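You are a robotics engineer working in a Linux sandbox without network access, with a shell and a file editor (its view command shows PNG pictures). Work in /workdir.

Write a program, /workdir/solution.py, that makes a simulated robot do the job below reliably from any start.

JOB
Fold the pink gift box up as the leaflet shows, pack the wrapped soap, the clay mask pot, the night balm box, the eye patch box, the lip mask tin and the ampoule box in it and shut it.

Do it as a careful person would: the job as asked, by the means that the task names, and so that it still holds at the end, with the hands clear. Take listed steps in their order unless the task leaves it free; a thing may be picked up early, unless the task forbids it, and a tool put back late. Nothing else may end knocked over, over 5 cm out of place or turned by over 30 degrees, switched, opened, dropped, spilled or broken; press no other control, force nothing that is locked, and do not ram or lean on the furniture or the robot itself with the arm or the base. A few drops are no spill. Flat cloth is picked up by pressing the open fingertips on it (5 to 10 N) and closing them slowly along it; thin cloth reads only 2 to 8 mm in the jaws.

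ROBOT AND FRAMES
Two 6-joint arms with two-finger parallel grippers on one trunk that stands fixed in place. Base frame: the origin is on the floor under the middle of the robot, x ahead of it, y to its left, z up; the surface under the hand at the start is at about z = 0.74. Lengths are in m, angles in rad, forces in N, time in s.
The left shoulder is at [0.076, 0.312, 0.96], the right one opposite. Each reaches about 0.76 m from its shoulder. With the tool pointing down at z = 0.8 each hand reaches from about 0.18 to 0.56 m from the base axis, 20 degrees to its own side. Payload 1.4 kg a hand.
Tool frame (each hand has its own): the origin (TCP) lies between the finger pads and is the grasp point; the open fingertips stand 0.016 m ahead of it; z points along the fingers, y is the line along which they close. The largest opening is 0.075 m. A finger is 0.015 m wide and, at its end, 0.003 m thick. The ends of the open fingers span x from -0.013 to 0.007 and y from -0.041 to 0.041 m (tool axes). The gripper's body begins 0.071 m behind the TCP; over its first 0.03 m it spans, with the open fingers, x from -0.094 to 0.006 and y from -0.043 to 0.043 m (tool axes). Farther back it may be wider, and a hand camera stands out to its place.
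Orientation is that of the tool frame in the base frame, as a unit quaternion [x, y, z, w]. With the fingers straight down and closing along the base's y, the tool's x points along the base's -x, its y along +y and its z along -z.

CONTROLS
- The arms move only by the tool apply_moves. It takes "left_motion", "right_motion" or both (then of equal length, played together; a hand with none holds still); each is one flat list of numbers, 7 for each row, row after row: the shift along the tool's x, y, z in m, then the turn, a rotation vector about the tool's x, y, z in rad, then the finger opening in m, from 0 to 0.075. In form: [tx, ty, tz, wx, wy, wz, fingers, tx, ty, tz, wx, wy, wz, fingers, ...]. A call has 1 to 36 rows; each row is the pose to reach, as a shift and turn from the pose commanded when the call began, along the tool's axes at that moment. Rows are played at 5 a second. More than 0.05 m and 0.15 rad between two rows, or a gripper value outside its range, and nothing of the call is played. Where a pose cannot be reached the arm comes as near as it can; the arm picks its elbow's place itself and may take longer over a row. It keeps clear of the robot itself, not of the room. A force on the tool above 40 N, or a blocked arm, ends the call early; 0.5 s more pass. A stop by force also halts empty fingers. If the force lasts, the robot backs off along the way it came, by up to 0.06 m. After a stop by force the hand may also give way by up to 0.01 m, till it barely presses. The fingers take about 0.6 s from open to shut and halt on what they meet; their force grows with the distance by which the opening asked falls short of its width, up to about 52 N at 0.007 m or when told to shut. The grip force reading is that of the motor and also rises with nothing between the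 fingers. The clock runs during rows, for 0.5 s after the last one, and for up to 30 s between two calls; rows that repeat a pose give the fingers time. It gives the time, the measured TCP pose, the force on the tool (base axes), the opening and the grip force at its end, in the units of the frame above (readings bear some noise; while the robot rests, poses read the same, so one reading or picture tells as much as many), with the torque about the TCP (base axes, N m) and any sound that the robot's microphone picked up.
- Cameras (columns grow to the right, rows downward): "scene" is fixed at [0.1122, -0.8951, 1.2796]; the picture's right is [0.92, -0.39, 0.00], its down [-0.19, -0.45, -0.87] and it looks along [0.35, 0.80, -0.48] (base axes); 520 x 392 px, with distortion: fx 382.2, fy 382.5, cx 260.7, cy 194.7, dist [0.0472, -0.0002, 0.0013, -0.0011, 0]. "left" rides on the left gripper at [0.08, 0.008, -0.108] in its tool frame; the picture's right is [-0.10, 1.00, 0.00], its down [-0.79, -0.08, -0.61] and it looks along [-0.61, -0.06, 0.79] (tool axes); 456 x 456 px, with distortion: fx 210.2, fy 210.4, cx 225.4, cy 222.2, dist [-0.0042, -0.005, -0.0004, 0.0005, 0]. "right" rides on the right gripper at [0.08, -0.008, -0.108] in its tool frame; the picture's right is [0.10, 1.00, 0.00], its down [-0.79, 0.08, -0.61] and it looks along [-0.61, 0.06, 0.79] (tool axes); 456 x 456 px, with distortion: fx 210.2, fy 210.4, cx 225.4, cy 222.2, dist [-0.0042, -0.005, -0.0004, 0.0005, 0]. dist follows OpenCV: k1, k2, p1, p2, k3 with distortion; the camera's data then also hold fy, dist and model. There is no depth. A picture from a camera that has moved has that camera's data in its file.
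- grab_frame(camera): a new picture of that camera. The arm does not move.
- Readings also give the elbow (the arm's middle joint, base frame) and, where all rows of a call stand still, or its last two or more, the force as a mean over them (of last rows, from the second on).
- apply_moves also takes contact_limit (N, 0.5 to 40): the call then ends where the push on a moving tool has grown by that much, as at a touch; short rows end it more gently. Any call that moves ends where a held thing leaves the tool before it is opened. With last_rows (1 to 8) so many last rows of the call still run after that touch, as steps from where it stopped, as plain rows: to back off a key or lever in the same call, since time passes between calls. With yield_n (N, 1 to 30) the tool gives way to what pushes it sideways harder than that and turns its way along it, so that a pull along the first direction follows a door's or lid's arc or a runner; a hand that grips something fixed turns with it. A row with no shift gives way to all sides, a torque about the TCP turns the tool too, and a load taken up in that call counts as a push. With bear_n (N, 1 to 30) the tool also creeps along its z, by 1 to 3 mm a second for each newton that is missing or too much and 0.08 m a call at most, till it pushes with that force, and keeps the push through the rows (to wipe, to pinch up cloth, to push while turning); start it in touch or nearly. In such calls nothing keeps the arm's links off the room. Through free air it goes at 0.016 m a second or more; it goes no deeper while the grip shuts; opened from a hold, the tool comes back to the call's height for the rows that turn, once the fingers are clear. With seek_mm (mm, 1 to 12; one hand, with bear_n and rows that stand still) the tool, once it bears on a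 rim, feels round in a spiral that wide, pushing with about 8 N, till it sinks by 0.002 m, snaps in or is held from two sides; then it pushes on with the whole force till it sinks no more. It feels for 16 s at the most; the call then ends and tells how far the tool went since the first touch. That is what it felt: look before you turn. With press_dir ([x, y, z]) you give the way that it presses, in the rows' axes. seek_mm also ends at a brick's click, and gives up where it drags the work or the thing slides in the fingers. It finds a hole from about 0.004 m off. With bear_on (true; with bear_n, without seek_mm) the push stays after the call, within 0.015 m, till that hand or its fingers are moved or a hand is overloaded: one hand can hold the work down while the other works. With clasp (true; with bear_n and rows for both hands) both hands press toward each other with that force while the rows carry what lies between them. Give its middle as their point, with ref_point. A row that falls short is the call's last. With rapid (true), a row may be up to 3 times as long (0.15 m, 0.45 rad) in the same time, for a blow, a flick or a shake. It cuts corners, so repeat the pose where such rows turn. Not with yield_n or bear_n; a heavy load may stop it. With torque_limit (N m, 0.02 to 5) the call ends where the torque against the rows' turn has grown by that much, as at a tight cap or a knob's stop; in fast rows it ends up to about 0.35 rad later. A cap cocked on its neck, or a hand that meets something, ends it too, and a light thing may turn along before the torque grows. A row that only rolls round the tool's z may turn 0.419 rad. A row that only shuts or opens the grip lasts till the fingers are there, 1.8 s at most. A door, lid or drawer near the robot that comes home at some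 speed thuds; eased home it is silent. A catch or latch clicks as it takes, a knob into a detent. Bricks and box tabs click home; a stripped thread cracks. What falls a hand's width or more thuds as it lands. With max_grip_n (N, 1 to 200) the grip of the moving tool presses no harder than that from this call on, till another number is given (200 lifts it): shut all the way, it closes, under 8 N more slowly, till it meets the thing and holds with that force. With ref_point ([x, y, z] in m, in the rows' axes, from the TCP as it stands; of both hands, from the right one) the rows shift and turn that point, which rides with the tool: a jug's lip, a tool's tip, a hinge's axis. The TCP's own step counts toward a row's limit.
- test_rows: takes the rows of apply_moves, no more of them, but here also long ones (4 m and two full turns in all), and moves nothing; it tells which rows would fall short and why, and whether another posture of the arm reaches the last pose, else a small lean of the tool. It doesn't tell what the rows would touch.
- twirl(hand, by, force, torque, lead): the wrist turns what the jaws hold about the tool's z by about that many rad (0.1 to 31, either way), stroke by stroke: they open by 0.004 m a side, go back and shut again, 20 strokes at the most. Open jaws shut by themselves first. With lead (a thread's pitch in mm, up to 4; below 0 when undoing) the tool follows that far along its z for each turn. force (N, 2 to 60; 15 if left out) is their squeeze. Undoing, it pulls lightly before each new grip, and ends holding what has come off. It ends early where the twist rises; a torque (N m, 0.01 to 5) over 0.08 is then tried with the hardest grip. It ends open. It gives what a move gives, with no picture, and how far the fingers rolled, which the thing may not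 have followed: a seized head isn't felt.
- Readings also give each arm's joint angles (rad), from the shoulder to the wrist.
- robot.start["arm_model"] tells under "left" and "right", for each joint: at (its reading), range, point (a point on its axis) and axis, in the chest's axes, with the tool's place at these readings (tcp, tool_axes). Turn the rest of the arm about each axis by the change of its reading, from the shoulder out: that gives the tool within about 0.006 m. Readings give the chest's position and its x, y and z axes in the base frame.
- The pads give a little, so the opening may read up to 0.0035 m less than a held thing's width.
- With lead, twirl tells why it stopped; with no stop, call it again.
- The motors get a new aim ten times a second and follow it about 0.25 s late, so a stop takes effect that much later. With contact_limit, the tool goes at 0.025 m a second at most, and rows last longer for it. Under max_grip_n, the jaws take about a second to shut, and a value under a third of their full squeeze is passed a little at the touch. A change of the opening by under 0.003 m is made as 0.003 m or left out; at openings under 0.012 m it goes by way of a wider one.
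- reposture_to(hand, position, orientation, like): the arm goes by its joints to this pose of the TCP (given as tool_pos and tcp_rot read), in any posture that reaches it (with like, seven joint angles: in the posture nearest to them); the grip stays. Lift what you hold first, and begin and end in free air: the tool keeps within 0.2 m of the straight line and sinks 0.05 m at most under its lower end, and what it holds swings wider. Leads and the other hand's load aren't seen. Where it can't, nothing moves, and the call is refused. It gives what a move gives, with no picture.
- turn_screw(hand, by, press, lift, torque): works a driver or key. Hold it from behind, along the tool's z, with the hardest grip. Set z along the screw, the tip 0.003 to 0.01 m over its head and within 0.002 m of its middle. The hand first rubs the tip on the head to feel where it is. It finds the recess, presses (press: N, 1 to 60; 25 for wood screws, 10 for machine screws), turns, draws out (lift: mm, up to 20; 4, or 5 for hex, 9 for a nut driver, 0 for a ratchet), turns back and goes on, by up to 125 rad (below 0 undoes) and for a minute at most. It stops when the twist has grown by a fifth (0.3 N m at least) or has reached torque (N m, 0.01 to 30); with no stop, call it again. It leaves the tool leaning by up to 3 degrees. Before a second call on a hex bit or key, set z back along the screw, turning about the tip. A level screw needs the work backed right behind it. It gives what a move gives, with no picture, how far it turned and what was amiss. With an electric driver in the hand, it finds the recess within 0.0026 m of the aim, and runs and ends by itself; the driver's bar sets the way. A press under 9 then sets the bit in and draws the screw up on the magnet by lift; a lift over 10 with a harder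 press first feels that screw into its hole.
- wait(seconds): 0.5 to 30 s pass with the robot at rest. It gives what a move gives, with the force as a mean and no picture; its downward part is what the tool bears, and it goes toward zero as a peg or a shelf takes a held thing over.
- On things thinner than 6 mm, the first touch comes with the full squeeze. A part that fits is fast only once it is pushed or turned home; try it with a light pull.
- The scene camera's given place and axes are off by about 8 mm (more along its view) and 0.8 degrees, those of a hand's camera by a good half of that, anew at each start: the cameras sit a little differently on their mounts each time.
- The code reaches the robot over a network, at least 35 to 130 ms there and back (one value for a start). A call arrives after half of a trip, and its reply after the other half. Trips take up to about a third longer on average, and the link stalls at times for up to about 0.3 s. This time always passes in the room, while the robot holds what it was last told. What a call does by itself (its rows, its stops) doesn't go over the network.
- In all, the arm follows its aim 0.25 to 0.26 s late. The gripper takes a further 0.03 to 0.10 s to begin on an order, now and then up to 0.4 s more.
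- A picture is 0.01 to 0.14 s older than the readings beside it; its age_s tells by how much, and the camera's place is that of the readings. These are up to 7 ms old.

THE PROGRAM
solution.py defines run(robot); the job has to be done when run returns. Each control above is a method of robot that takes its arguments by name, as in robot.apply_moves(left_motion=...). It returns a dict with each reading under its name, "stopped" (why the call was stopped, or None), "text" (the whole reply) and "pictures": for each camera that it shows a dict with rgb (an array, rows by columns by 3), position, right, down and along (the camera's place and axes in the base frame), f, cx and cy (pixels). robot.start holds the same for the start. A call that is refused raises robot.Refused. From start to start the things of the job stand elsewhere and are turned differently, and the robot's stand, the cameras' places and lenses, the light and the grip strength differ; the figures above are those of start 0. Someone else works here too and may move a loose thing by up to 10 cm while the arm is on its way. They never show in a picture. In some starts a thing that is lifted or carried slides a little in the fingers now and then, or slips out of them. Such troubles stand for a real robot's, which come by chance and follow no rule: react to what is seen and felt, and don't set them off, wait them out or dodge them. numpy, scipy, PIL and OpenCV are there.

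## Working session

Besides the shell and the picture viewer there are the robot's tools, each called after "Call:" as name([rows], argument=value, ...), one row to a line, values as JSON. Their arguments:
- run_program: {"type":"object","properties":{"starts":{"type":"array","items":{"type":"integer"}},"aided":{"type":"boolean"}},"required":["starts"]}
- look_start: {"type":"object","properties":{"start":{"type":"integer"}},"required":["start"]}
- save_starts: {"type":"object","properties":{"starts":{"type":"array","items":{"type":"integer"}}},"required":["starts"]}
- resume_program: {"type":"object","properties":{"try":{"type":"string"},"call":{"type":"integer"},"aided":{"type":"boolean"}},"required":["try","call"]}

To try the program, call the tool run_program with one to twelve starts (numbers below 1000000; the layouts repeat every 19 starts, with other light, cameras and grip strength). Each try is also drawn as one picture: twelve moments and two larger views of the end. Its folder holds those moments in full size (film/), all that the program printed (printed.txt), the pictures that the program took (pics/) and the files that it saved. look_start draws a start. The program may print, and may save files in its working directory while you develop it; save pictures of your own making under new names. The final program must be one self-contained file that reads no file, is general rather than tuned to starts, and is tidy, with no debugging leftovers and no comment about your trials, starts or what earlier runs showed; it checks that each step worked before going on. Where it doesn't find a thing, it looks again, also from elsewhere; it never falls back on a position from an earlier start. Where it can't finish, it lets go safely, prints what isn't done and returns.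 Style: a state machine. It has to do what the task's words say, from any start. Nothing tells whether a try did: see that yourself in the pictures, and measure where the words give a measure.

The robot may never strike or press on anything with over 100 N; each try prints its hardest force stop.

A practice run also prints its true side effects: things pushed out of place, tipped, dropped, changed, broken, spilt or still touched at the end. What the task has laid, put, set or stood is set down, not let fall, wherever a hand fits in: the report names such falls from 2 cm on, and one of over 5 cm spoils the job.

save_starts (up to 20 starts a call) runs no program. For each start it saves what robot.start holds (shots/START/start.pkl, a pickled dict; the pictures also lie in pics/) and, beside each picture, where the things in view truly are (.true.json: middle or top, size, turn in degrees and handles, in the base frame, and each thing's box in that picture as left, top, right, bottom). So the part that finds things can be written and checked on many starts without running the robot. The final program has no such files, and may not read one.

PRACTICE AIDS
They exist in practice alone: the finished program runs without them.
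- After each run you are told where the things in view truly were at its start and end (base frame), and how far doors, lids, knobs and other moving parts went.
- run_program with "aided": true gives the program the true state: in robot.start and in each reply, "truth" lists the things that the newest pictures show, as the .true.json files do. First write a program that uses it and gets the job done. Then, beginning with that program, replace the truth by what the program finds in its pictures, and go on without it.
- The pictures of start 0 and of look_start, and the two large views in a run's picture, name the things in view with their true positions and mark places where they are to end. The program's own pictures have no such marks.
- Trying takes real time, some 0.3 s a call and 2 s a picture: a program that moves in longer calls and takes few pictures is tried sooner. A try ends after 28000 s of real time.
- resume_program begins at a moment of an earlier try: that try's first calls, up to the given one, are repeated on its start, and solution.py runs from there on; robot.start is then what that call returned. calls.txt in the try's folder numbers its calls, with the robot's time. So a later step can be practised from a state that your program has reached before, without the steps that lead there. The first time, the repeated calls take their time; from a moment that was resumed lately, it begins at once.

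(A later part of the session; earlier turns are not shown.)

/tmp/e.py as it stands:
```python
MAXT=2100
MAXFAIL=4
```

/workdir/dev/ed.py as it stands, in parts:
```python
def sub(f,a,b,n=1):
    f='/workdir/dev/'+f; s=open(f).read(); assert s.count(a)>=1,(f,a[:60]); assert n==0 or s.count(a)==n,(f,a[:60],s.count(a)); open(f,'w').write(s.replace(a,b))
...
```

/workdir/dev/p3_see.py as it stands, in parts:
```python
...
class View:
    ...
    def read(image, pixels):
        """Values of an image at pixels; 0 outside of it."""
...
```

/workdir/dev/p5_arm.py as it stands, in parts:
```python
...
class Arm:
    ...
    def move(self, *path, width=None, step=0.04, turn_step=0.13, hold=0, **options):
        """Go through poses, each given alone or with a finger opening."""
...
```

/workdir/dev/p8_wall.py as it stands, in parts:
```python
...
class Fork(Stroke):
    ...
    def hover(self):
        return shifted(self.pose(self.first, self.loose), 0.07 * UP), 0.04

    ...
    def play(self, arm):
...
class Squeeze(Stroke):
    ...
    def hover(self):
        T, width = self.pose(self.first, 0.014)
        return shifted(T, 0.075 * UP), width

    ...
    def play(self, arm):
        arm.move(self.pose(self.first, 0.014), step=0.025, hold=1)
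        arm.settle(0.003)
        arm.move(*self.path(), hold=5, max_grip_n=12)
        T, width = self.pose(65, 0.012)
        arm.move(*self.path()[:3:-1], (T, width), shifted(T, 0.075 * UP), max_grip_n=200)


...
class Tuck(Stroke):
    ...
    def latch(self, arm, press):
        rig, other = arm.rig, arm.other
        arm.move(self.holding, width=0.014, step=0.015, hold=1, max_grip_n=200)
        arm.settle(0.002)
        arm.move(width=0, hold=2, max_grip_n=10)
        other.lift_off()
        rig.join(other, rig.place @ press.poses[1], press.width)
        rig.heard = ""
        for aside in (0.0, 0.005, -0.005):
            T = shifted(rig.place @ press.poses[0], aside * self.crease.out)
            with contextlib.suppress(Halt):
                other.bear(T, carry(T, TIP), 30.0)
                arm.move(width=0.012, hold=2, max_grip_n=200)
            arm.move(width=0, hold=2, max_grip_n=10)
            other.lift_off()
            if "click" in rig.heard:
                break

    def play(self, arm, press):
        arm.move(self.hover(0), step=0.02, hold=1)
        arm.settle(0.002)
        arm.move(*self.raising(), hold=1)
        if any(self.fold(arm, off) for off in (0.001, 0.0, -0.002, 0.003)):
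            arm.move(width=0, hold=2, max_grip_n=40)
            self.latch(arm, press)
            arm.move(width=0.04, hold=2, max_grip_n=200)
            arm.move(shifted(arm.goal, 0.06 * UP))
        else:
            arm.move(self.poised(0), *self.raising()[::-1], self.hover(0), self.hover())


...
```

```bash
cd /workdir; cat dev/p3_see.py dev/p4_know.py
```

```text
# ---------------------------------------------------------------- pictures

PINK = 0.13                             # card is pinker than this, the table and greys are not
PINK_STEP = 0.55                        # from the table to the card
CORNER_SPLITS = np.cumsum([len(panel.corners) for panel in PANELS.values()])[:-1]


class View:
    """A picture with its camera."""

    def __init__(self, picture, camera="scene"):
        self.camera, self.gain = camera, np.eye(6)      # how the estimated errors move the camera
        R = np.column_stack([picture["right"], picture["down"], picture["along"]])
        self.pose = pose(Rotation.from_matrix(R).as_matrix(), picture["position"])
        self.given = self.pose
        self.pivot = self.pose[:3, 3]       # the point about which the pose is in doubt
        self.focal = np.array([picture["f"], picture.get("fy", picture["f"])])
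        self.centre = np.array([picture["cx"], picture["cy"]])
        self.dist = np.array(picture.get("dist", np.zeros(5)), float)
        self.rgb = np.asarray(picture["rgb"])[..., :3]
        logs = np.log(cv2.GaussianBlur(self.rgb.astype(np.float32), (0, 0), 0.7) + 4)
        self.light = logs.mean(2)
        self.tint = logs[..., ::2] - logs[..., 1:2]         # red and blue against green
        self.pink = self.tint.sum(2)
        self.free = np.ones(self.light.shape, np.float32)   # 0 where the robot is in the way
        self.votes = None

    def hide(self, points, margin):
        """Leave out the part of the picture that a convex body covers."""
        points = points[(points - self.pose[:3, 3]) @ self.pose[:3, 2] > 0]
        if len(points):
            hull = cv2.convexHull(self.project(points).round().astype(np.int32))
            cv2.fillConvexPoly(self.free, hull, 0)
            cv2.polylines(self.free, [hull], True, 0, 2 * margin)

    def project(self, points):
        local = (np.asarray(points, float) - self.pose[:3, 3]) @ self.pose[:3, :3]
        depth = np.maximum(local[..., 2], 0.01)
        x, y = local[..., 0] / depth, local[..., 1] / depth
        k1, k2, p1, p2, _ = self.dist
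        r2 = np.minimum(x * x + y * y, 2.5)
        grow = 1 + k1 * r2 + k2 * r2 * r2
        bent = np.stack([x * grow + 2 * p1 * x * y + p2 * (r2 + 2 * x * x),
                         y * grow + 2 * p2 * x * y + p1 * (r2 + 2 * y * y)], -1)
        return bent * self.focal + self.centre

    def rays(self, pixels):
        (fx, fy), (cx, cy) = self.focal, self.centre
        flat = cv2.undistortPoints(np.asarray(pixels, float).reshape(-1, 1, 2),
                                   np.array([[fx, 0, cx], [0, fy, cy], [0, 0, 1]]), self.dist)
        return np.c_[flat[:, 0], np.ones(len(flat))] @ self.pose[:3, :3].T

    def slope(self, points, normals):
        """How far each point moves along a picture direction for a step along x, y, z."""
        local = (points - self.pose[:3, 3]) @ self.pose[:3, :3]
        across = normals * self.focal / local[:, 2:]
        along = -(across * local[:, :2]).sum(1) / local[:, 2]
        return np.c_[across, along] @ self.pose[:3, :3].T

    def cover(self, box):
        """How well the box covers what is pink, and leaves the table bare."""
        if self.votes is None:
            votes = np.interp(self.pink, [-0.15, -0.07, 0.14, 0.24], [-1, -0.3, -0.3, 1])
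            self.votes = (votes * self.free)[::2, ::2].astype(np.float32)
        mask = np.zeros(self.votes.shape, np.uint8)
        corners = (self.project(box.corners()) * 4).round().astype(np.int32)
        for polygon in np.split(corners, CORNER_SPLITS):
            cv2.fillConvexPoly(mask, polygon, 1, shift=3)
        return float(self.votes[mask > 0].sum())

    def correct(self, twist):
        self.pose = twisted(self.given, twist, self.pivot)

    @staticmethod
    def read(image, pixels):
        """Values of an image at pixels; 0 outside of it."""
        where = np.asarray(pixels, np.float32)
        flat = where.reshape(-1, 2)
        flat = np.vstack([flat, np.zeros((-len(flat) % 1024 or 1024, 2), np.float32)])
        values = cv2.remap(image, flat.reshape(-1, 1024, 2), None, cv2.INTER_LINEAR)
        values = values.reshape(-1, *image.shape[2:])[:where.size // 2]
        return values.reshape(where.shape[:-1] + image.shape[2:])

    def across(self, image, pixels, normals, offsets):
        """Profiles of an image across edges, smoothed along them."""
        lines = pixels[:, None] + offsets[None, :, None] * normals[:, None]
        beside = normals[:, None, ::-1] * [1, -1]
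        return sum(self.read(image, lines + k * beside) for k in (-1.5, 0, 1.5)) / 3


def spaced(a, b, spacing=0.006):
    count = int(np.linalg.norm(b - a) / spacing)
    return [a + (b - a) * (i + 1) / (count + 1) for i in range(count)]


def blank_marks():
    """Points round each panel, and points on the creases and slits, which show as lines while
    the card is flat there. For each: its panel, the panel across the line or -1, its place in
    the flat blank and its outward direction."""
    names, marks = list(PANELS), []
    for k, (name, panel) in enumerate(PANELS.items()):
        for a, b, n in zip(panel.corners, np.roll(panel.corners, -1, 0), panel.normals):
            marks += [(k, -1, p, n) for p in spaced(a, b)]
            if name not in ("floor", "top", "inner") and n @ panel.out < -0.99:
                marks += [(k, names.index(panel.parent), p, n) for p in spaced(a, b)]
            elif "ear" in name and n[0] * a[0] < -0.09:
                marks += [(k, names.index(name.split()[1]), p + 0.00075 * n, n)
                          for p in spaced(a, b, 0.004)]
    return [np.array(column) for column in zip(*marks)]


MARKS = blank_marks()


class Edges:
    """The box's edges and lines as a camera should see them."""

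    def __init__(self, view, box):
        frames = box.frames()
        owner, other, flat, outward = MARKS
        placed = np.array(list(frames.values()))
        T, line = placed[owner], other >= 0
        points = np.einsum("nij,nj->ni", T[:, :3, :3], flat) + T[:, :3, 3]
        outward, faces = np.einsum("nij,nj->ni", T[:, :3, :3], outward), T[:, :3, 2]
        pixels = view.project(points)
        along = view.project(points + 0.001 * np.cross(faces, outward)) - pixels
        normals = along[:, ::-1] * [1, -1] / (np.linalg.norm(along, axis=1)[:, None] + 1e-9)
        slope = view.slope(points, normals)
        sign = np.where((slope * outward).sum(1) < 0, -1, 1)[:, None]
        normals, slope = normals * sign, slope * sign
        side = np.where(line[:, None], view.pose[:3, 3] - points, slope)
        points = points + 0.5 * CARD * faces * np.sign((side * faces).sum(1))[:, None]
        seen = ((view.read(view.free, pixels) > 0.99) & (np.linalg.norm(along, axis=1) > 0.08)
                & ((points - view.pose[:3, 3]) @ view.pose[:3, 2] > 0.03)
                & (~line | (np.abs(T - placed[other]).max((1, 2)) < 0.08)))
        owner, other, line = owner[seen], other[seen], line[seen]
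        points, pixels, normals = points[seen], pixels[seen], normals[seen]
        inner, outer, beyond = (
            first_hit(frames, view.pose[:3, 3], view.rays(pixels + k * normals))
            if len(pixels) else owner for k in (-1.5, 1.5, 5.0))
        level = (outer >= 0) & (np.abs((placed[outer, :3, 2] * placed[owner, :3, 2]).sum(1)) > 0.95)
        keep = np.where(line, beyond == other,
                        (inner == owner) & ~level & ((outer < 0) == (beyond < 0)))
        self.owner, self.points, self.normals = owner[keep], points[keep], normals[keep]
        self.line, self.outline = line[keep], (~line & (outer < 0))[keep]
        self.view, self.frames, self.pixels = view, frames, view.project(self.points)

    def strengths(self, reach):
        """How much the picture looks like each edge, at offsets up to reach pixels."""
        view = self.view
        offsets = np.arange(-reach - 4, reach + 4.1, 0.5)
        pink, light, free = (view.across(image, self.pixels, self.normals, offsets)
                             for image in (view.pink, view.light, view.free))
        count = len(offsets) - 16

        def near(values, first, last):
            return sum(values[:, 8 + k:8 + k + count] for k in range(first, last + 1)) / (
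                last - first + 1)
        inside, outside = near(pink, -6, -2), near(pink, 2, 6)
        outline = (near(pink, -4, -1) - near(pink, 1, 4)) / PINK_STEP
        outline *= (inside > PINK) & (outside < PINK)
        step = [near(v, -3, -1) - near(v, 1, 3) - (near(v, -6, -4) - near(v, -3, -1)
                + near(v, 1, 3) - near(v, 4, 6)) * 2 / 3 for v in (light, pink)]
        fold = np.minimum(np.hypot(step[0] / 0.2, step[1] / 0.4), 1.2)
        line = np.tanh((near(light, -8, -5) + near(light, 5, 8) - 2 * near(light, -2, 2)) / 0.12)
        on_card = np.minimum(inside, outside) > PINK
        strength = np.where(self.outline[:, None], outline,
                            np.where(self.line[:, None], line, fold) * on_card)
        return offsets[8:-8], strength * (near(free, -8, 8) > 0.99)

    def match(self, reach):
        """For each edge the offset at which the picture shows it, and how surely."""
        offsets, strength = self.strengths(reach)
        best = np.argmax(strength * np.exp(-0.5 * (offsets / reach) ** 2), 1)
        rows = np.arange(len(best))
        for _ in range(2):
            best = np.clip(best, 1, len(offsets) - 2)
            best += np.argmax([strength[rows, best + k] for k in (-1, 0, 1)], 0) - 1
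        best = np.clip(best, 1, len(offsets) - 2)
        a, b, c = (strength[rows, best + k] for k in (-1, 0, 1))
        peak = np.clip(0.5 * (a - c) / np.minimum(a - 2 * b + c, -1e-6), -1, 1)
        sure = np.clip((b - 0.25) / 0.3, 0, 1) * np.where(self.outline, 1.0, 0.5)
        return offsets[best] + 0.5 * peak, sure

    def evidence(self):
        """How well the edges are borne out where they are expected."""
        best = np.clip(self.strengths(2)[1].max(1, initial=0), 0, 1)
        return float((best - 0.3)[~self.line].sum())

    def shown(self):
        """For each edge, how surely the picture shows it within a millimetre or so."""
        miss, sure = self.match(4)
        scale = self.view.focal[0] / np.linalg.norm(self.points - self.view.pose[:3, 3], axis=1)
        return (sure * (2 - self.outline) * (np.abs(miss) < 1 + 0.001 * scale))[~self.line]

    def slopes(self, box, creases):
        """How the edges move in the picture with the box's x, y, yaw and creases,
        and with the camera."""
        slope = self.view.slope(self.points, self.normals)
        columns = [slope[:, 0], slope[:, 1],
                   np.cross(self.points - [box.x, box.y, 0], slope)[:, 2]]
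        for name in creases:
            T, panel = self.frames[name], PANELS[name]
            moves = CARRIES[name][self.owner]
            lever = np.cross(self.points - carry(T, panel.hinge), slope)
            columns.append(moves * (lever @ (T[:3, :3] @ panel.axis)))
        return np.column_stack(columns), -np.c_[slope, np.cross(self.points - self.view.pivot, slope)]


def robust_step(J, miss, sure, prior, offset, reach):
    """Least-squares step that heeds stray matches less and less."""
    step = np.zeros(len(prior))
    for scale in np.geomspace(reach, max(0.2 * reach, 0.7), 5):
        weight = sure / (1 + ((miss - J @ step) / scale) ** 2) ** 2
        normal = (J.T * weight) @ J + prior
        step = np.linalg.solve(normal, J.T @ (weight * miss) - prior @ offset)
    return step, normal, weight


def finger_outline(width):
    """The fingers' outline as the hand's camera sees it: points in the tool frame, the
    direction of the outline there, and on which side the background is."""
    outer, inner = np.arange(0.009, -0.05, -0.004), np.arange(0.009, -0.03, -0.004)
    thick = np.interp(-outer, [-0.0098, 0.0135, 0.05], [0.002, 0.0061, 0.0211])
    pad = np.interp(-inner, [-0.0098, 0.002, 0.03], [-0.0004, -0.0002, 0.0017])
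    lines, sides = [], []
    for s in (1, -1):
        lines += [np.c_[np.full(len(outer), 0.007), s * (width / 2 + thick), outer],
                  np.c_[0.93 * inner - 0.0163, s * (width / 2 + pad), inner]]
        sides += [s] * len(outer) + [-s] * len(inner)
    return np.vstack(lines), np.vstack([np.gradient(a, axis=0) for a in lines]), np.array(sides)


def fit_mount(picture, tool, width):
    """How the camera truly sits on the hand, from the fingers in its picture: a twist in the
    tool frame, and the share of their outline that was found."""
    view = View(picture)
    view.pose = view.given = inverse(tool) @ view.pose
    view.pivot = view.given[:3, 3]
    bright = np.exp(view.light / 2)
    points, along, sides = finger_outline(width)
    prior, twist = np.diag(np.repeat([0.004, 0.007], 3) ** -2.0), np.zeros(6)
    for reach in (18, 10, 6, 3, 3):
        pixels = view.project(points)
        normals = (view.project(points + 0.1 * along) - pixels)[:, ::-1] * [1, -1]
        normals *= (np.sign(normals[:, 0]) * sides / np.linalg.norm(normals, axis=1))[:, None]
        offsets = np.arange(-reach - 2, reach + 2.1, 0.25)
        line = view.across(bright, pixels, normals, offsets)
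        rise = line[:, 16:] + line[:, 12:-4] - line[:, 4:-12] - line[:, :-16]
        slope = view.slope(points, normals)
        step, _, weight = robust_step(
            -np.c_[slope, np.cross(points - view.pivot, slope)], offsets[8:-8][rise.argmax(1)],
            np.clip(rise.max(1) / 3 - 0.3, 0, 1), prior, twist, reach)
        twist += step
        view.correct(twist)
    return twist, float(weight.mean())


def hide_fingers(view, tool, width):
    for s in (1, -1):
        finger = np.array([[0.007, 0.002, 0.016], [-0.004, -0.001, 0.016], [0.007, 0.024, -0.056],
                           [-0.05, 0.0, -0.035], [0.007, 0.0, -0.056]])
        view.hide(carry(tool, (finger + [0, width / 2, 0]) * [1, s, 1]), 4)


# ---------------------------------------------------------------- what is known

SLOT = {name: k for k, name in enumerate(["x", "y", "yaw"] + CREASES)}
OWN = len(SLOT)
ERRORS = {"left": slice(OWN, OWN + 9), "right": slice(OWN + 9, OWN + 18),
          "scene": slice(OWN + 18, OWN + 24)}
VIEW_DOUBT = np.repeat([0.0012, 0.005], 3)      # what is left of a camera's error in each picture


def choices(step=4.0, **ranges):
    """All the ways that creases may stand, from ranges in degrees."""
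    found = [{}]
    for name, (low, high) in ranges.items():
        angles = np.radians(np.linspace(low, high, int((high - low) / step) + 2))
        found = [folds | {name.replace("_", " "): angle} for folds in found for angle in angles]
    return found


class Estimate:
    """The box's place and creases, each arm's errors (offsets of its joints and its base) and
    the error of the scene camera's pose, with their covariance."""

    def __init__(self):
        arm = np.diag(np.r_[np.radians([0.5, 0.4, 0.4, 3.0, 1.8, 1.8]), 0.004, 0.004, 0.004])
        arm[6, 3] = 0.25 * arm[3, 3]        # the wrist's offset is made up for at the base
        self.mean = np.zeros(OWN + 24)
        self.cov = block_diag(np.eye(3), 1e-5 * np.eye(OWN - 3), arm @ arm.T, arm @ arm.T,
                              np.diag(np.repeat([0.008, 0.014], 3) ** 2))

    @staticmethod
    def box_of(state):
        return Box(*state[:3], dict(zip(CREASES, state[3:OWN])))

    @property
    def box(self):
        return self.box_of(self.mean)

    def angle(self, crease):
        return math.degrees(self.mean[SLOT[crease]])

    def doubt(self, name):
        return math.sqrt(self.cov[SLOT[name], SLOT[name]])

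    def assume(self, name, value, doubt):
        k = SLOT[name]
        self.cov[k], self.cov[:, k] = 0, 0
        self.mean[k], self.cov[k, k] = value, doubt ** 2

    def loosen(self, doubt, *names):
        for name in names:
            self.cov[SLOT[name], SLOT[name]] += doubt ** 2

    def disturb(self, doubt):
        """The box may have moved by about that much."""
        self.loosen(doubt, "x", "y")
        self.loosen(5 * doubt, "yaw")

    def place(self, box, doubt):
        for name, value, scale in (("x", box.x, 1), ("y", box.y, 1), ("yaw", box.yaw, 5)):
            self.assume(name, value, scale * doubt)

    @staticmethod
    def arm_gain(J):
        """How an arm's errors move its tool."""
        return np.c_[J, np.eye(6)[:, :3]]

    def arm_error(self, hand, J):
        return self.arm_gain(J) @ self.mean[ERRORS[hand]]

    def learn(self, hand, slopes, miss, doubt):
        """Take in one measure that depends on an arm's errors."""
        row = np.zeros(len(self.mean))
        row[ERRORS[hand]] = slopes
        spread = self.cov @ row
        gain = spread / (row @ spread + doubt ** 2)
        self.mean, self.cov = self.mean + gain * miss, self.cov - np.outer(gain, spread)

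    def search(self, views, box, reach, groups=()):
        """Slide and turn the box, and try the creases' choices, till it covers the pink best."""
        def cover(box):
            return sum(view.cover(box) for view in views)
        for step in np.geomspace(max(reach / 2, 0.004), 0.002, 4):
            for group in groups if step > 0.003 else ():
                box = max((box.folded(folds) for folds in group), key=cover)
            best = cover(box)
            for _ in range(8):
                moves = [box.moved(box.x + dx, box.y + dy, box.yaw + 6 * da) for dx, dy, da
                         in step * np.vstack([np.eye(3), -np.eye(3)])]
                moves += [box.turned(side * 6 * step, [0, v, 0])
                          for side in (1, -1) for v in (0.12, -0.15)]
                scores = [cover(moved) for moved in moves]
                if max(scores) <= best:
                    break
                box, best = moves[int(np.argmax(scores))], max(scores)
        return box

    def refine(self, views, state, reaches, without=()):
        """Fit everything to the edges in the pictures, from a first guess. It gives the state
        with each view's own error, and its information."""
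        size = len(self.mean)
        prior = block_diag(np.linalg.inv(self.cov), *[np.diag(VIEW_DOUBT ** -2.0)] * len(views))
        centre = np.r_[self.mean, np.zeros(6 * len(views))]
        state = np.r_[state, centre[len(state):]]
        left_out = sum((CARRIES[name] for name in without), np.zeros(len(PANELS), int)) > 0
        gains = [np.zeros((6, len(state))) for _ in views]
        for k, (view, gain) in enumerate(zip(views, gains)):
            gain[:, ERRORS[view.camera]] = view.gain
            gain[:, size + 6 * k:size + 6 * k + 6] = np.eye(6)
        for reach in reaches:
            box, rows, misses, weights = self.box_of(state), [], [], []
            for view, gain in zip(views, gains):
                view.correct(gain @ state)
                seen = Edges(view, box)
                miss, sure = seen.match(reach)
                own, camera = seen.slopes(box, CREASES)
                row = camera @ gain
                row[:, :OWN] = own
                rows.append(row)
                misses.append(miss)
                weights.append(0.5 * sure * ~left_out[seen.owner] * (~seen.line | (reach < 9)))
            step, information, _ = robust_step(
                np.vstack(rows), np.concatenate(misses), np.concatenate(weights),
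                prior, state - centre, reach)
            state = state + step
        for view, gain in zip(views, gains):
            view.correct(gain @ state)
        return state, information

    def update(self, views, groups=()):
        """Take in new pictures; each group lists the ways that some creases may stand now.
        It tells whether the pictures bear the box out, and only then keeps what they show."""
        for view in views:
            view.correct(view.gain @ self.mean[ERRORS[view.camera]])
        box = self.search(views, self.box, 2 * self.doubt("x"), groups)
        loose = [name for group in groups for name in group[0]]
        for name in loose:
            self.assume(name, box.folds[name], 0.15)
        unsure = any(np.diag(self.cov)[ERRORS[view.camera]][3] > 4e-4 for view in views)
        state = self.refine(views, np.r_[box.x, box.y, box.yaw, self.mean[3:]],
                            (24, 17, 12, 8, 5) if unsure else (10, 7, 5), loose)[0]
        for group in groups:
            box = self.box_of(state)
            boxes = sorted((box.folded(folds) for folds in group),
                           key=lambda box: -sum(view.cover(box) for view in views))[:40]
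            box = max(boxes, key=lambda box: sum(
                Edges(view, box).evidence() + view.cover(box) / 12 for view in views))
            for name in group[0]:
                state[SLOT[name]] = self.mean[SLOT[name]] = box.folds[name]
        state, information = self.refine(views, state, (5, 4, 3, 3))
        shown = np.concatenate([Edges(view, self.box_of(state)).shown() for view in views])
        self.agreement = shown.sum() / (len(shown) + 10)
        if self.agreement < 0.52:
            return False
        size = len(self.mean)
        self.mean, self.cov = state[:size], np.linalg.inv(information)[:size, :size]
        return True

    def update_widely(self, views, groups=()):
        """As update; where the pictures agree only so-so, it also tries that the box has moved
        farther than was expected."""
        wide = copy.deepcopy(self)
        seen = self.update(views, groups)
        if self.agreement < 0.67:
            wide.disturb(0.02)
            if wide.update(views, groups) and wide.agreement > self.agreement + 0.03:
                self.mean, self.cov, self.agreement, seen = wide.mean, wide.cov, wide.agreement, True
        return seen

    def find(self, view):
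        """Look for the box anywhere on the table, in the scene picture."""
        view.correct(self.mean[ERRORS["scene"]])
        x, y = np.meshgrid(np.arange(0.1, 0.85, 0.005), np.arange(-0.8, 0.5, 0.005))
        pink = view.read(view.pink, view.project(np.stack([x, y, np.full(x.shape, TABLE)], -1)))
        blob = largest(cv2.erode((pink > 0.2).astype(np.uint8), np.ones((3, 3))))
        if not blob.any():
            return False
        middle = self.box.moved(0, 0, 0).corners().mean(0)
        boxes = []
        for yaw in np.radians(np.arange(-180, 180, 15)):
            off = turn(UP, yaw) @ middle
            boxes.append(self.box.moved(x[blob].mean() - off[0], y[blob].mean() - off[1], yaw))
        boxes = sorted(boxes, key=view.cover)[-8:]
        self.place(max((self.search([view], box, 0.05) for box in boxes), key=view.cover), 0.02)
        return True
```

```bash
cd /workdir; (timeout 560 python3 /tmp/dry.py "range(0,19,2)" > /tmp/d1.txt 2>&1 &) ; timeout 560 python3 /tmp/dry.py "range(1,19,2)" > /tmp/d2.txt 2>&1; sleep 15; cat /tmp/d1.txt /tmp/d2.txt | sed 's/|.*|\(.*|.*|\)/ ... \1/' | cut -c1-200; cat dev/lib.py
```

```text
0 42,-21,4 Cl0 Scr1/43 >39,-21,4 Cl0 Scr3/30  ...  >38,-12,4 Ho1/27 | Sh2/57 | 6s
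2 38,-12,-28 >44,-17,-1 Cl0 Scr1/43 >38,-17,-1 Cl1 Scr3/38  ...  >33,-11,13 Ho1/34 | Sh3/56 | 7s
4 37,-28,-15 >43,-28,-15 Cl0 Scr2/35 >40,-28,-15 Cl1 Scr3/44  ...  Ho1/14 | >38,-12,-7 Sh0/56 | 7s
6 36,-22,1 >39,-40,15 Cl0 Scr4/48 Cl0 >33,-36,1 Scr1/32  ...  >37,-13,10 Ho1/36 | Sh2/57 | 8s
8 49,-12,-22 >52,-21,-9 Cl3 Scr2/39 >40,-30,5 Cl0 Scr3/30  ...  >48,-8,-45 Ho4/33 | >45,-8,-18 Sh2/56 | 8s
10 44,-23,-14 >47,-36,27 Cl1 Scr2/48 >44,-32,27 Cl0 Scr3/26  ...  >44,-9,-14 Ho3/31 | Sh2/56 | 7s
12 40,-15,-7 >43,-20,-7 Cl0 Scr1/27 >37,-20,-7 Cl0 Scr2/37  ...  Ho3/35 | Sh2/56 | 7s
14 40,-10,1 >43,-19,1 Cl0 Scr1/43 >37,-23,1 Cl0 Scr3/30  ...  Ho3/30 | Sh0/56 | 7s
16 39,-26,-21 >42,-31,-21 Cl0 Scr2/32 >39,-31,-21 Cl0 Scr3/40  ...  Ho1/15 | Sh3/57 | 7s
18 32,-25,4 >41,-25,4 Cl0 Scr2/40 Cl1 >38,-21,-10 Scr2/41  ...  >36,-13,4 Ho1/28 | Sh2/57 | 7s
1 41,-15,0 >47,-15,0 Cl3 Scr1/43 >38,-19,14 Cl0 Scr4/33  ...  >43,-11,-22 Ho3/34 | Sh2/56 | 8s
3 39,-29,19 Cl0 Scr2/37 Cl0 Scr3/31  ...  >33,-15,-8 Ho3/31 | >36,-15,-8 Sh0/56 | 8s
5 44,-20,-4 Cl0 Scr1/43 >38,-24,-4 Cl0 Scr3/33  ...  Ho4/40 | >41,-4,-15 Sh0/56 | 8s
7 45,-31,5 >42,-31,5 Cl0 Scr1/41 >39,-31,5 Cl0 Scr3/28  ...  >33,-12,9 Ho1/31 | Sh2/57 | 7s
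9 40,-28,-6 Cl0 Scr3/35 Cl1 Scr3/36  ...  >37,-13,-25 Ho3/34 | >37,-13,-11 Sh0/56 | 7s
11 41,-21,13 >44,-21,-1 Cl0 Scr1/43 >38,-21,-1 Cl0 Scr3/32  ...  >44,-12,-1 Ho3/29 | Sh2/57 | 8s
13 45,-23,-14 Cl0 Scr2/58 >39,-23,-14 Cl1 Scr2/42  ...  Ho3/31 | >39,-10,-14 Sh0/56 | 6s
15 50,-22,-5 >50,-40,-32 Cl3 >47,-31,-18 Scr3/39 >41,-31,9 Cl0 Scr4/43  ...  >44,-7,-18 Ho3/34 | Sh2/56 | 9s
17 42,-18,0 Cl0 Scr1/43 >39,-18,0 Cl1 Scr3/35  ...  Ho2/21 | >36,-12,-5 Sh0/56 | 7s
import pickle,json,glob,os,sys,time
for f in sorted(glob.glob('/workdir/dev/p[1-9]*_*.py')): exec(compile(open(f).read(),f,'exec'))
np.set_printoptions(linewidth=200,suppress=True,precision=3)
def load(run): return pickle.load(open(f'/workdir/runs/{run}/log.pkl','rb'))
def meas(l,h): return pose(Rotation.from_quat(l[h+'_tcp_rot']).as_matrix(),l[h+'_tool_pos'])
NAMES={'right side':'near','left side':'far','front wall':'front','wall top':'top','inner wall':'inner','back wall':'back','lid':'lid','lid flap':'flap','right lid wing':'near wing','left lid wing':'far wing','right front ear':'near front ear','left front ear':'far front ear','right back ear':'near back ear','left back ear':'far back ear'}
def truebox(T):
    b=T['pink gift box']; return Box(b['centre'][0],b['centre'][1],np.radians((b['yaw']+360)%360-180),{v:np.radians(T[k]['now']) for k,v in NAMES.items() if k in T})
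def draw(view,box,scale=2,reach=3,gamma=0.6):
    im=cv2.resize((255*(view.rgb[...,::-1]/255.)**gamma).astype(np.uint8),None,fx=scale,fy=scale,interpolation=cv2.INTER_CUBIC)
    e=Edges(view,box); m,s=e.match(reach)
    for p,o,l,k in zip(e.pixels,e.outline,e.line,s):
        cv2.circle(im,tuple(int(v) for v in ((p+0.5)*scale-0.5).round()),1,((0,255,0) if o else (255,0,0) if l else (255,255,0)) if k>0.2 else (0,0,255),-1)
    return im
def sheet(ims,cols,out='/workdir/v/a.png'):
    H=max(i.shape[0] for i in ims);W=max(i.shape[1] for i in ims)
    ims=[cv2.copyMakeBorder(i,0,H-i.shape[0],0,W-i.shape[1],0) for i in ims]
    while len(ims)%cols: ims.append(np.zeros_like(ims[0]))
    cv2.imwrite(out,np.vstack([np.hstack(ims[r:r+cols]) for r in range(0,len(ims),cols)]))
def truth(k):
    T={}
    for f in glob.glob(f'/workdir/shots/{k}/pics/*.true.json'):
        d=json.load(open(f)); d=d if isinstance(d,list) else d.get('things',d)
        for t in d: T[t['name'].replace('pink gift box ','')]=t
    return T
def start(k): return pickle.load(open(f'/workdir/shots/{k}/start.pkl','rb'))
class R_: pass
def mkrig(s):
    r=R_(); r.start=s; return Rig(r)
import io
class _U(pickle.Unpickler):
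    def persistent_load(s,i): return globals()[i]
def Unpick(b): return _U(io.BytesIO(b)).load()
def replay(L,n,k=0):
    """estimate before, views and groups of the look that ended at call n"""
    E,vs,groups=Unpick(L[n]['updates'][k]); views=[]
    for i,(cam,given,pivot,gain,free) in enumerate(vs):
        m=max(j for j in L if j<=n and cam in L[j]['pics'])
        v=View(L[m]['pics'][cam],cam); v.pose=v.given=given; v.pivot,v.gain,v.free=pivot,gain,(np.unpackbits(free)[:v.free.size].reshape(v.free.shape) if free.ndim==1 else free).astype(np.float32); views.append(v)
    return E,views,groups
def looks(L): return [n for n in L if 'updates' in L[n]]
def snapshot(run,n): return Unpick(load(run)[n]['state'])
def experiment():
    s=open('/tmp/e.py').read(); exec(s,globals())
def rig_at(L,n,E=None):
    r=R_(); r.start=L[0]['start']; rig=Rig(r); rig.reading=L[n]['last']
    if E: rig.estimate=E
    return rig
def box_err(E,T):
    b=truebox(T); c=carry(E.box.frame(),[0,0.002,0]); return np.array([(c[0]-b.x)*1000,(c[1]-b.y)*1000,np.degrees(E.mean[2]-b.yaw)])
```

```bash
cd /workdir; cat > /tmp/ed1.py <<'EOF'
exec(open('/workdir/dev/ed.py').read())
sub('p8_wall.py','''    def play(self, arm, press):
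        arm.move(self.hover(0), step=0.02, hold=1)''','''    def play(self, arm, press):
        arm.rig.heard = ""
        arm.move(self.hover(0), step=0.02, hold=1)''')
sub('p8_wall.py','''        rig.heard = ""
        for aside in (0.0, 0.005, -0.005):''','''        rig.heard = ""
        for aside in (0.0, 0.005, -0.005):''')
EOF
cat dev/ed.py; grep -n "click\|SOUND" runs/077_start*/log.txt | awk -F: '{print $1, $3}' | cut -c1-120 | head -40; sed -n 1,143p dev/p2_box.py
```

```text
def sub(f,a,b,n=1):
    f='/workdir/dev/'+f; s=open(f).read(); assert s.count(a)>=1,(f,a[:60]); assert n==0 or s.count(a)==n,(f,a[:60],s.count(a)); open(f,'w').write(s.replace(a,b))
def between(f,a,b,new):
    f='/workdir/dev/'+f; s=open(f).read(); assert s.count(a)==1,(f,a,s.count(a)); i=s.index(a); j=s.index(b,i+1) if b else len(s); open(f,'w').write(s[:i]+new+s[j:])
runs/077_start0/log.txt #459 SOUND click, click
runs/077_start1/log.txt #520 SOUND click, click
runs/077_start10/log.txt #634 SOUND click, click
runs/077_start11/log.txt #476 SOUND click, click
runs/077_start12/log.txt #474 SOUND click, click
runs/077_start13/log.txt #481 SOUND click, click
runs/077_start2/log.txt #460 SOUND click, click
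runs/077_start3/log.txt #558 SOUND click, click
runs/077_start5/log.txt #448 SOUND click, click
runs/077_start6/log.txt #583 SOUND click, click
runs/077_start8/log.txt #575 SOUND click, click
runs/077_start9/log.txt #430 SOUND click, click


# ---------------------------------------------------------------- the box

TABLE = 0.74
CARD = 0.0015                           # thickness of the card
MID = 0.00085                           # height of the creases over the table


class Panel:
    """A flat part of the blank. Measures are in mm in the flat blank: u across the
    sides, v towards the front wall, from the middle of the floor."""

    def __init__(self, parent, hinge, out, outline):
        self.parent = parent
        self.hinge = np.array([*hinge, 0.0]) / 1000
        self.out = np.array([*out, 0.0])
        self.axis = np.cross(self.out, UP)
        corners = np.array([[u, v, 0.0] for u, v in outline]) / 1000
        sides = np.roll(corners, -1, 0) - corners
        if np.cross(sides[0], sides[1])[2] < 0:
            corners = corners[::-1]
            sides = np.roll(corners, -1, 0) - corners
        self.corners = corners
        self.normals = np.array([unit(np.cross(s, UP)) for s in sides])
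        self.limits = (self.normals * corners).sum(1)
        self.length = float(((corners - self.hinge) @ self.out).max())
        rim = np.vstack([np.linspace(a, a + side, int(np.linalg.norm(side) / 0.005) + 2)
                         for a, side in zip(corners, sides)])
        self.rim = rim[(rim - self.hinge) @ self.out > 0.003] if parent else rim[:0]


def both_ways(half):
    return half + [(-u, v) for u, v in half[::-1]]


def blank_panels():
    panels = {
        "floor": Panel(None, (0, 0), (1, 0), both_ways([(96, -74.5), (96, 74.5)])),
        "front": Panel("floor", (0, 74.5), (0, 1), both_ways([(95.5, 74.5), (95.5, 126.5)])),
        "top": Panel("front", (0, 126.5), (0, 1), both_ways([(95.5, 126.5), (95.5, 131.3)])),
        "inner": Panel("top", (0, 131.3), (0, 1), both_ways([(93, 131.3), (93, 182.7)])),
        "back": Panel("floor", (0, -74.5), (0, -1), both_ways([(95.5, -126.5), (95.5, -74.5)])),
        "lid": Panel("back", (0, -126.5), (0, -1), both_ways([(92.5, -268.5), (92.5, -126.5)])),
        "flap": Panel("lid", (0, -268.5), (0, -1), both_ways([(76.5, -313.5), (87.6, -268.5)])),
    }
    for name, s in (("near", -1), ("far", 1)):
        def mirror(outline):
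            return [(s * u, v) for u, v in outline]
        panels[name] = Panel("floor", (s * 96, 0), (s, 0), mirror(
            [(96, -72.2), (148, -72.2), (148, 72.2), (96, 72.2)]))
        panels[name + " front ear"] = Panel(name, (s * 122, 72.2), (0, 1), mirror(
            [(97.6, 72.2), (146.8, 72.2), (146.8, 113), (135.7, 131.5), (97.6, 131.5)]))
        panels[name + " back ear"] = Panel(name, (s * 122, -72.2), (0, -1), mirror(
            [(97.6, -72.2), (146.8, -72.2), (146.8, -110.5), (135.7, -128.8), (97.6, -128.8)]))
        panels[name + " wing"] = Panel("lid", (s * 92.5, -197), (s, 0), mirror(
            [(92.5, -129), (136.2, -179), (136.2, -245.5), (92.5, -263.5)]))
    return panels


PANELS = blank_panels()
CREASES = [name for name in PANELS if name != "floor"]


def lineage(name):
    return [name] + lineage(PANELS[name].parent) if name else []


CARRIES = {crease: np.array([crease in lineage(name) for name in PANELS]) for crease in CREASES}


class Box:
    """Where the box stands and how far each crease is folded (rad)."""

    def __init__(self, x, y, yaw, folds=None):
        self.x, self.y, self.yaw = x, y, yaw
        self.folds = dict.fromkeys(CREASES, 0.0) | (folds or {})

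    def moved(self, x, y, yaw):
        return Box(x, y, yaw, self.folds)

    def turned(self, angle, point):
        """Turned about a point of its own."""
        way = turn(UP, self.yaw) @ (point - turn(UP, angle) @ point)
        return self.moved(self.x + way[0], self.y + way[1], self.yaw + angle)

    def folded(self, folds):
        return Box(self.x, self.y, self.yaw, self.folds | folds)

    def frame(self):
        return pose(turn(UP, self.yaw), [self.x, self.y, TABLE])

    def frames(self):
        """For each panel, the motion from the flat blank to where it is now."""
        frames = {"floor": self.frame() @ pose(p=UP * MID)}
        for name in CREASES:
            panel = PANELS[name]
            R = turn(panel.axis, self.folds[name])
            frames[name] = frames[panel.parent] @ pose(R, panel.hinge - R @ panel.hinge)
        return frames

    def corners(self):
        return np.vstack([carry(T, PANELS[name].corners) for name, T in self.frames().items()])

    def rims(self, *without):
        """Points on the edges of the panels that stand off the table."""
        points = np.vstack([carry(T, PANELS[name].rim) for name, T in self.frames().items()
                            if name not in without])
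        return points[points[:, 2] > TABLE + 0.008]


class Crease:
    """A crease of a box: a point of it, and the directions round it."""

    def __init__(self, box, name, along=0.0):
        panel = PANELS[name]
        T = box.frames()[panel.parent]
        self.point, self.length = carry(T, panel.hinge + along * panel.axis), panel.length
        self.out, self.up, self.axis = T[:3, :3] @ panel.out, T[:3, 2], T[:3, :3] @ panel.axis

    def way(self, degrees):
        """Direction of the panel when it is folded that far."""
        return self.out * math.cos(math.radians(degrees)) + self.up * math.sin(math.radians(degrees))

    def at(self, radius, degrees):
        return self.point + radius * self.way(degrees)

    def grip(self, degrees, side, pitch=0.0):
        """Tool axes for taking the panel by its faces, over its edge."""
        return axes(-self.way(degrees), side * self.axis) @ turn([0, 1, 0], math.radians(pitch))


def first_hit(frames, origin, rays):
    """Number of the panel that each ray meets first, or -1."""
    nearest, hit = np.full(len(rays), np.inf), np.full(len(rays), -1)
    for k, (name, T) in enumerate(frames.items()):
        panel = PANELS[name]
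        start, ways = carry(inverse(T), origin), rays @ T[:3, :3]
        depth = -start[2] / np.where(np.abs(ways[:, 2]) < 1e-9, 1e-9, ways[:, 2])
        inside = ((start + depth[:, None] * ways) @ panel.normals.T <= panel.limits).all(1)
        inside &= (depth > 0) & (depth < nearest)
        nearest[inside], hit[inside] = depth[inside], k
    return hit
```

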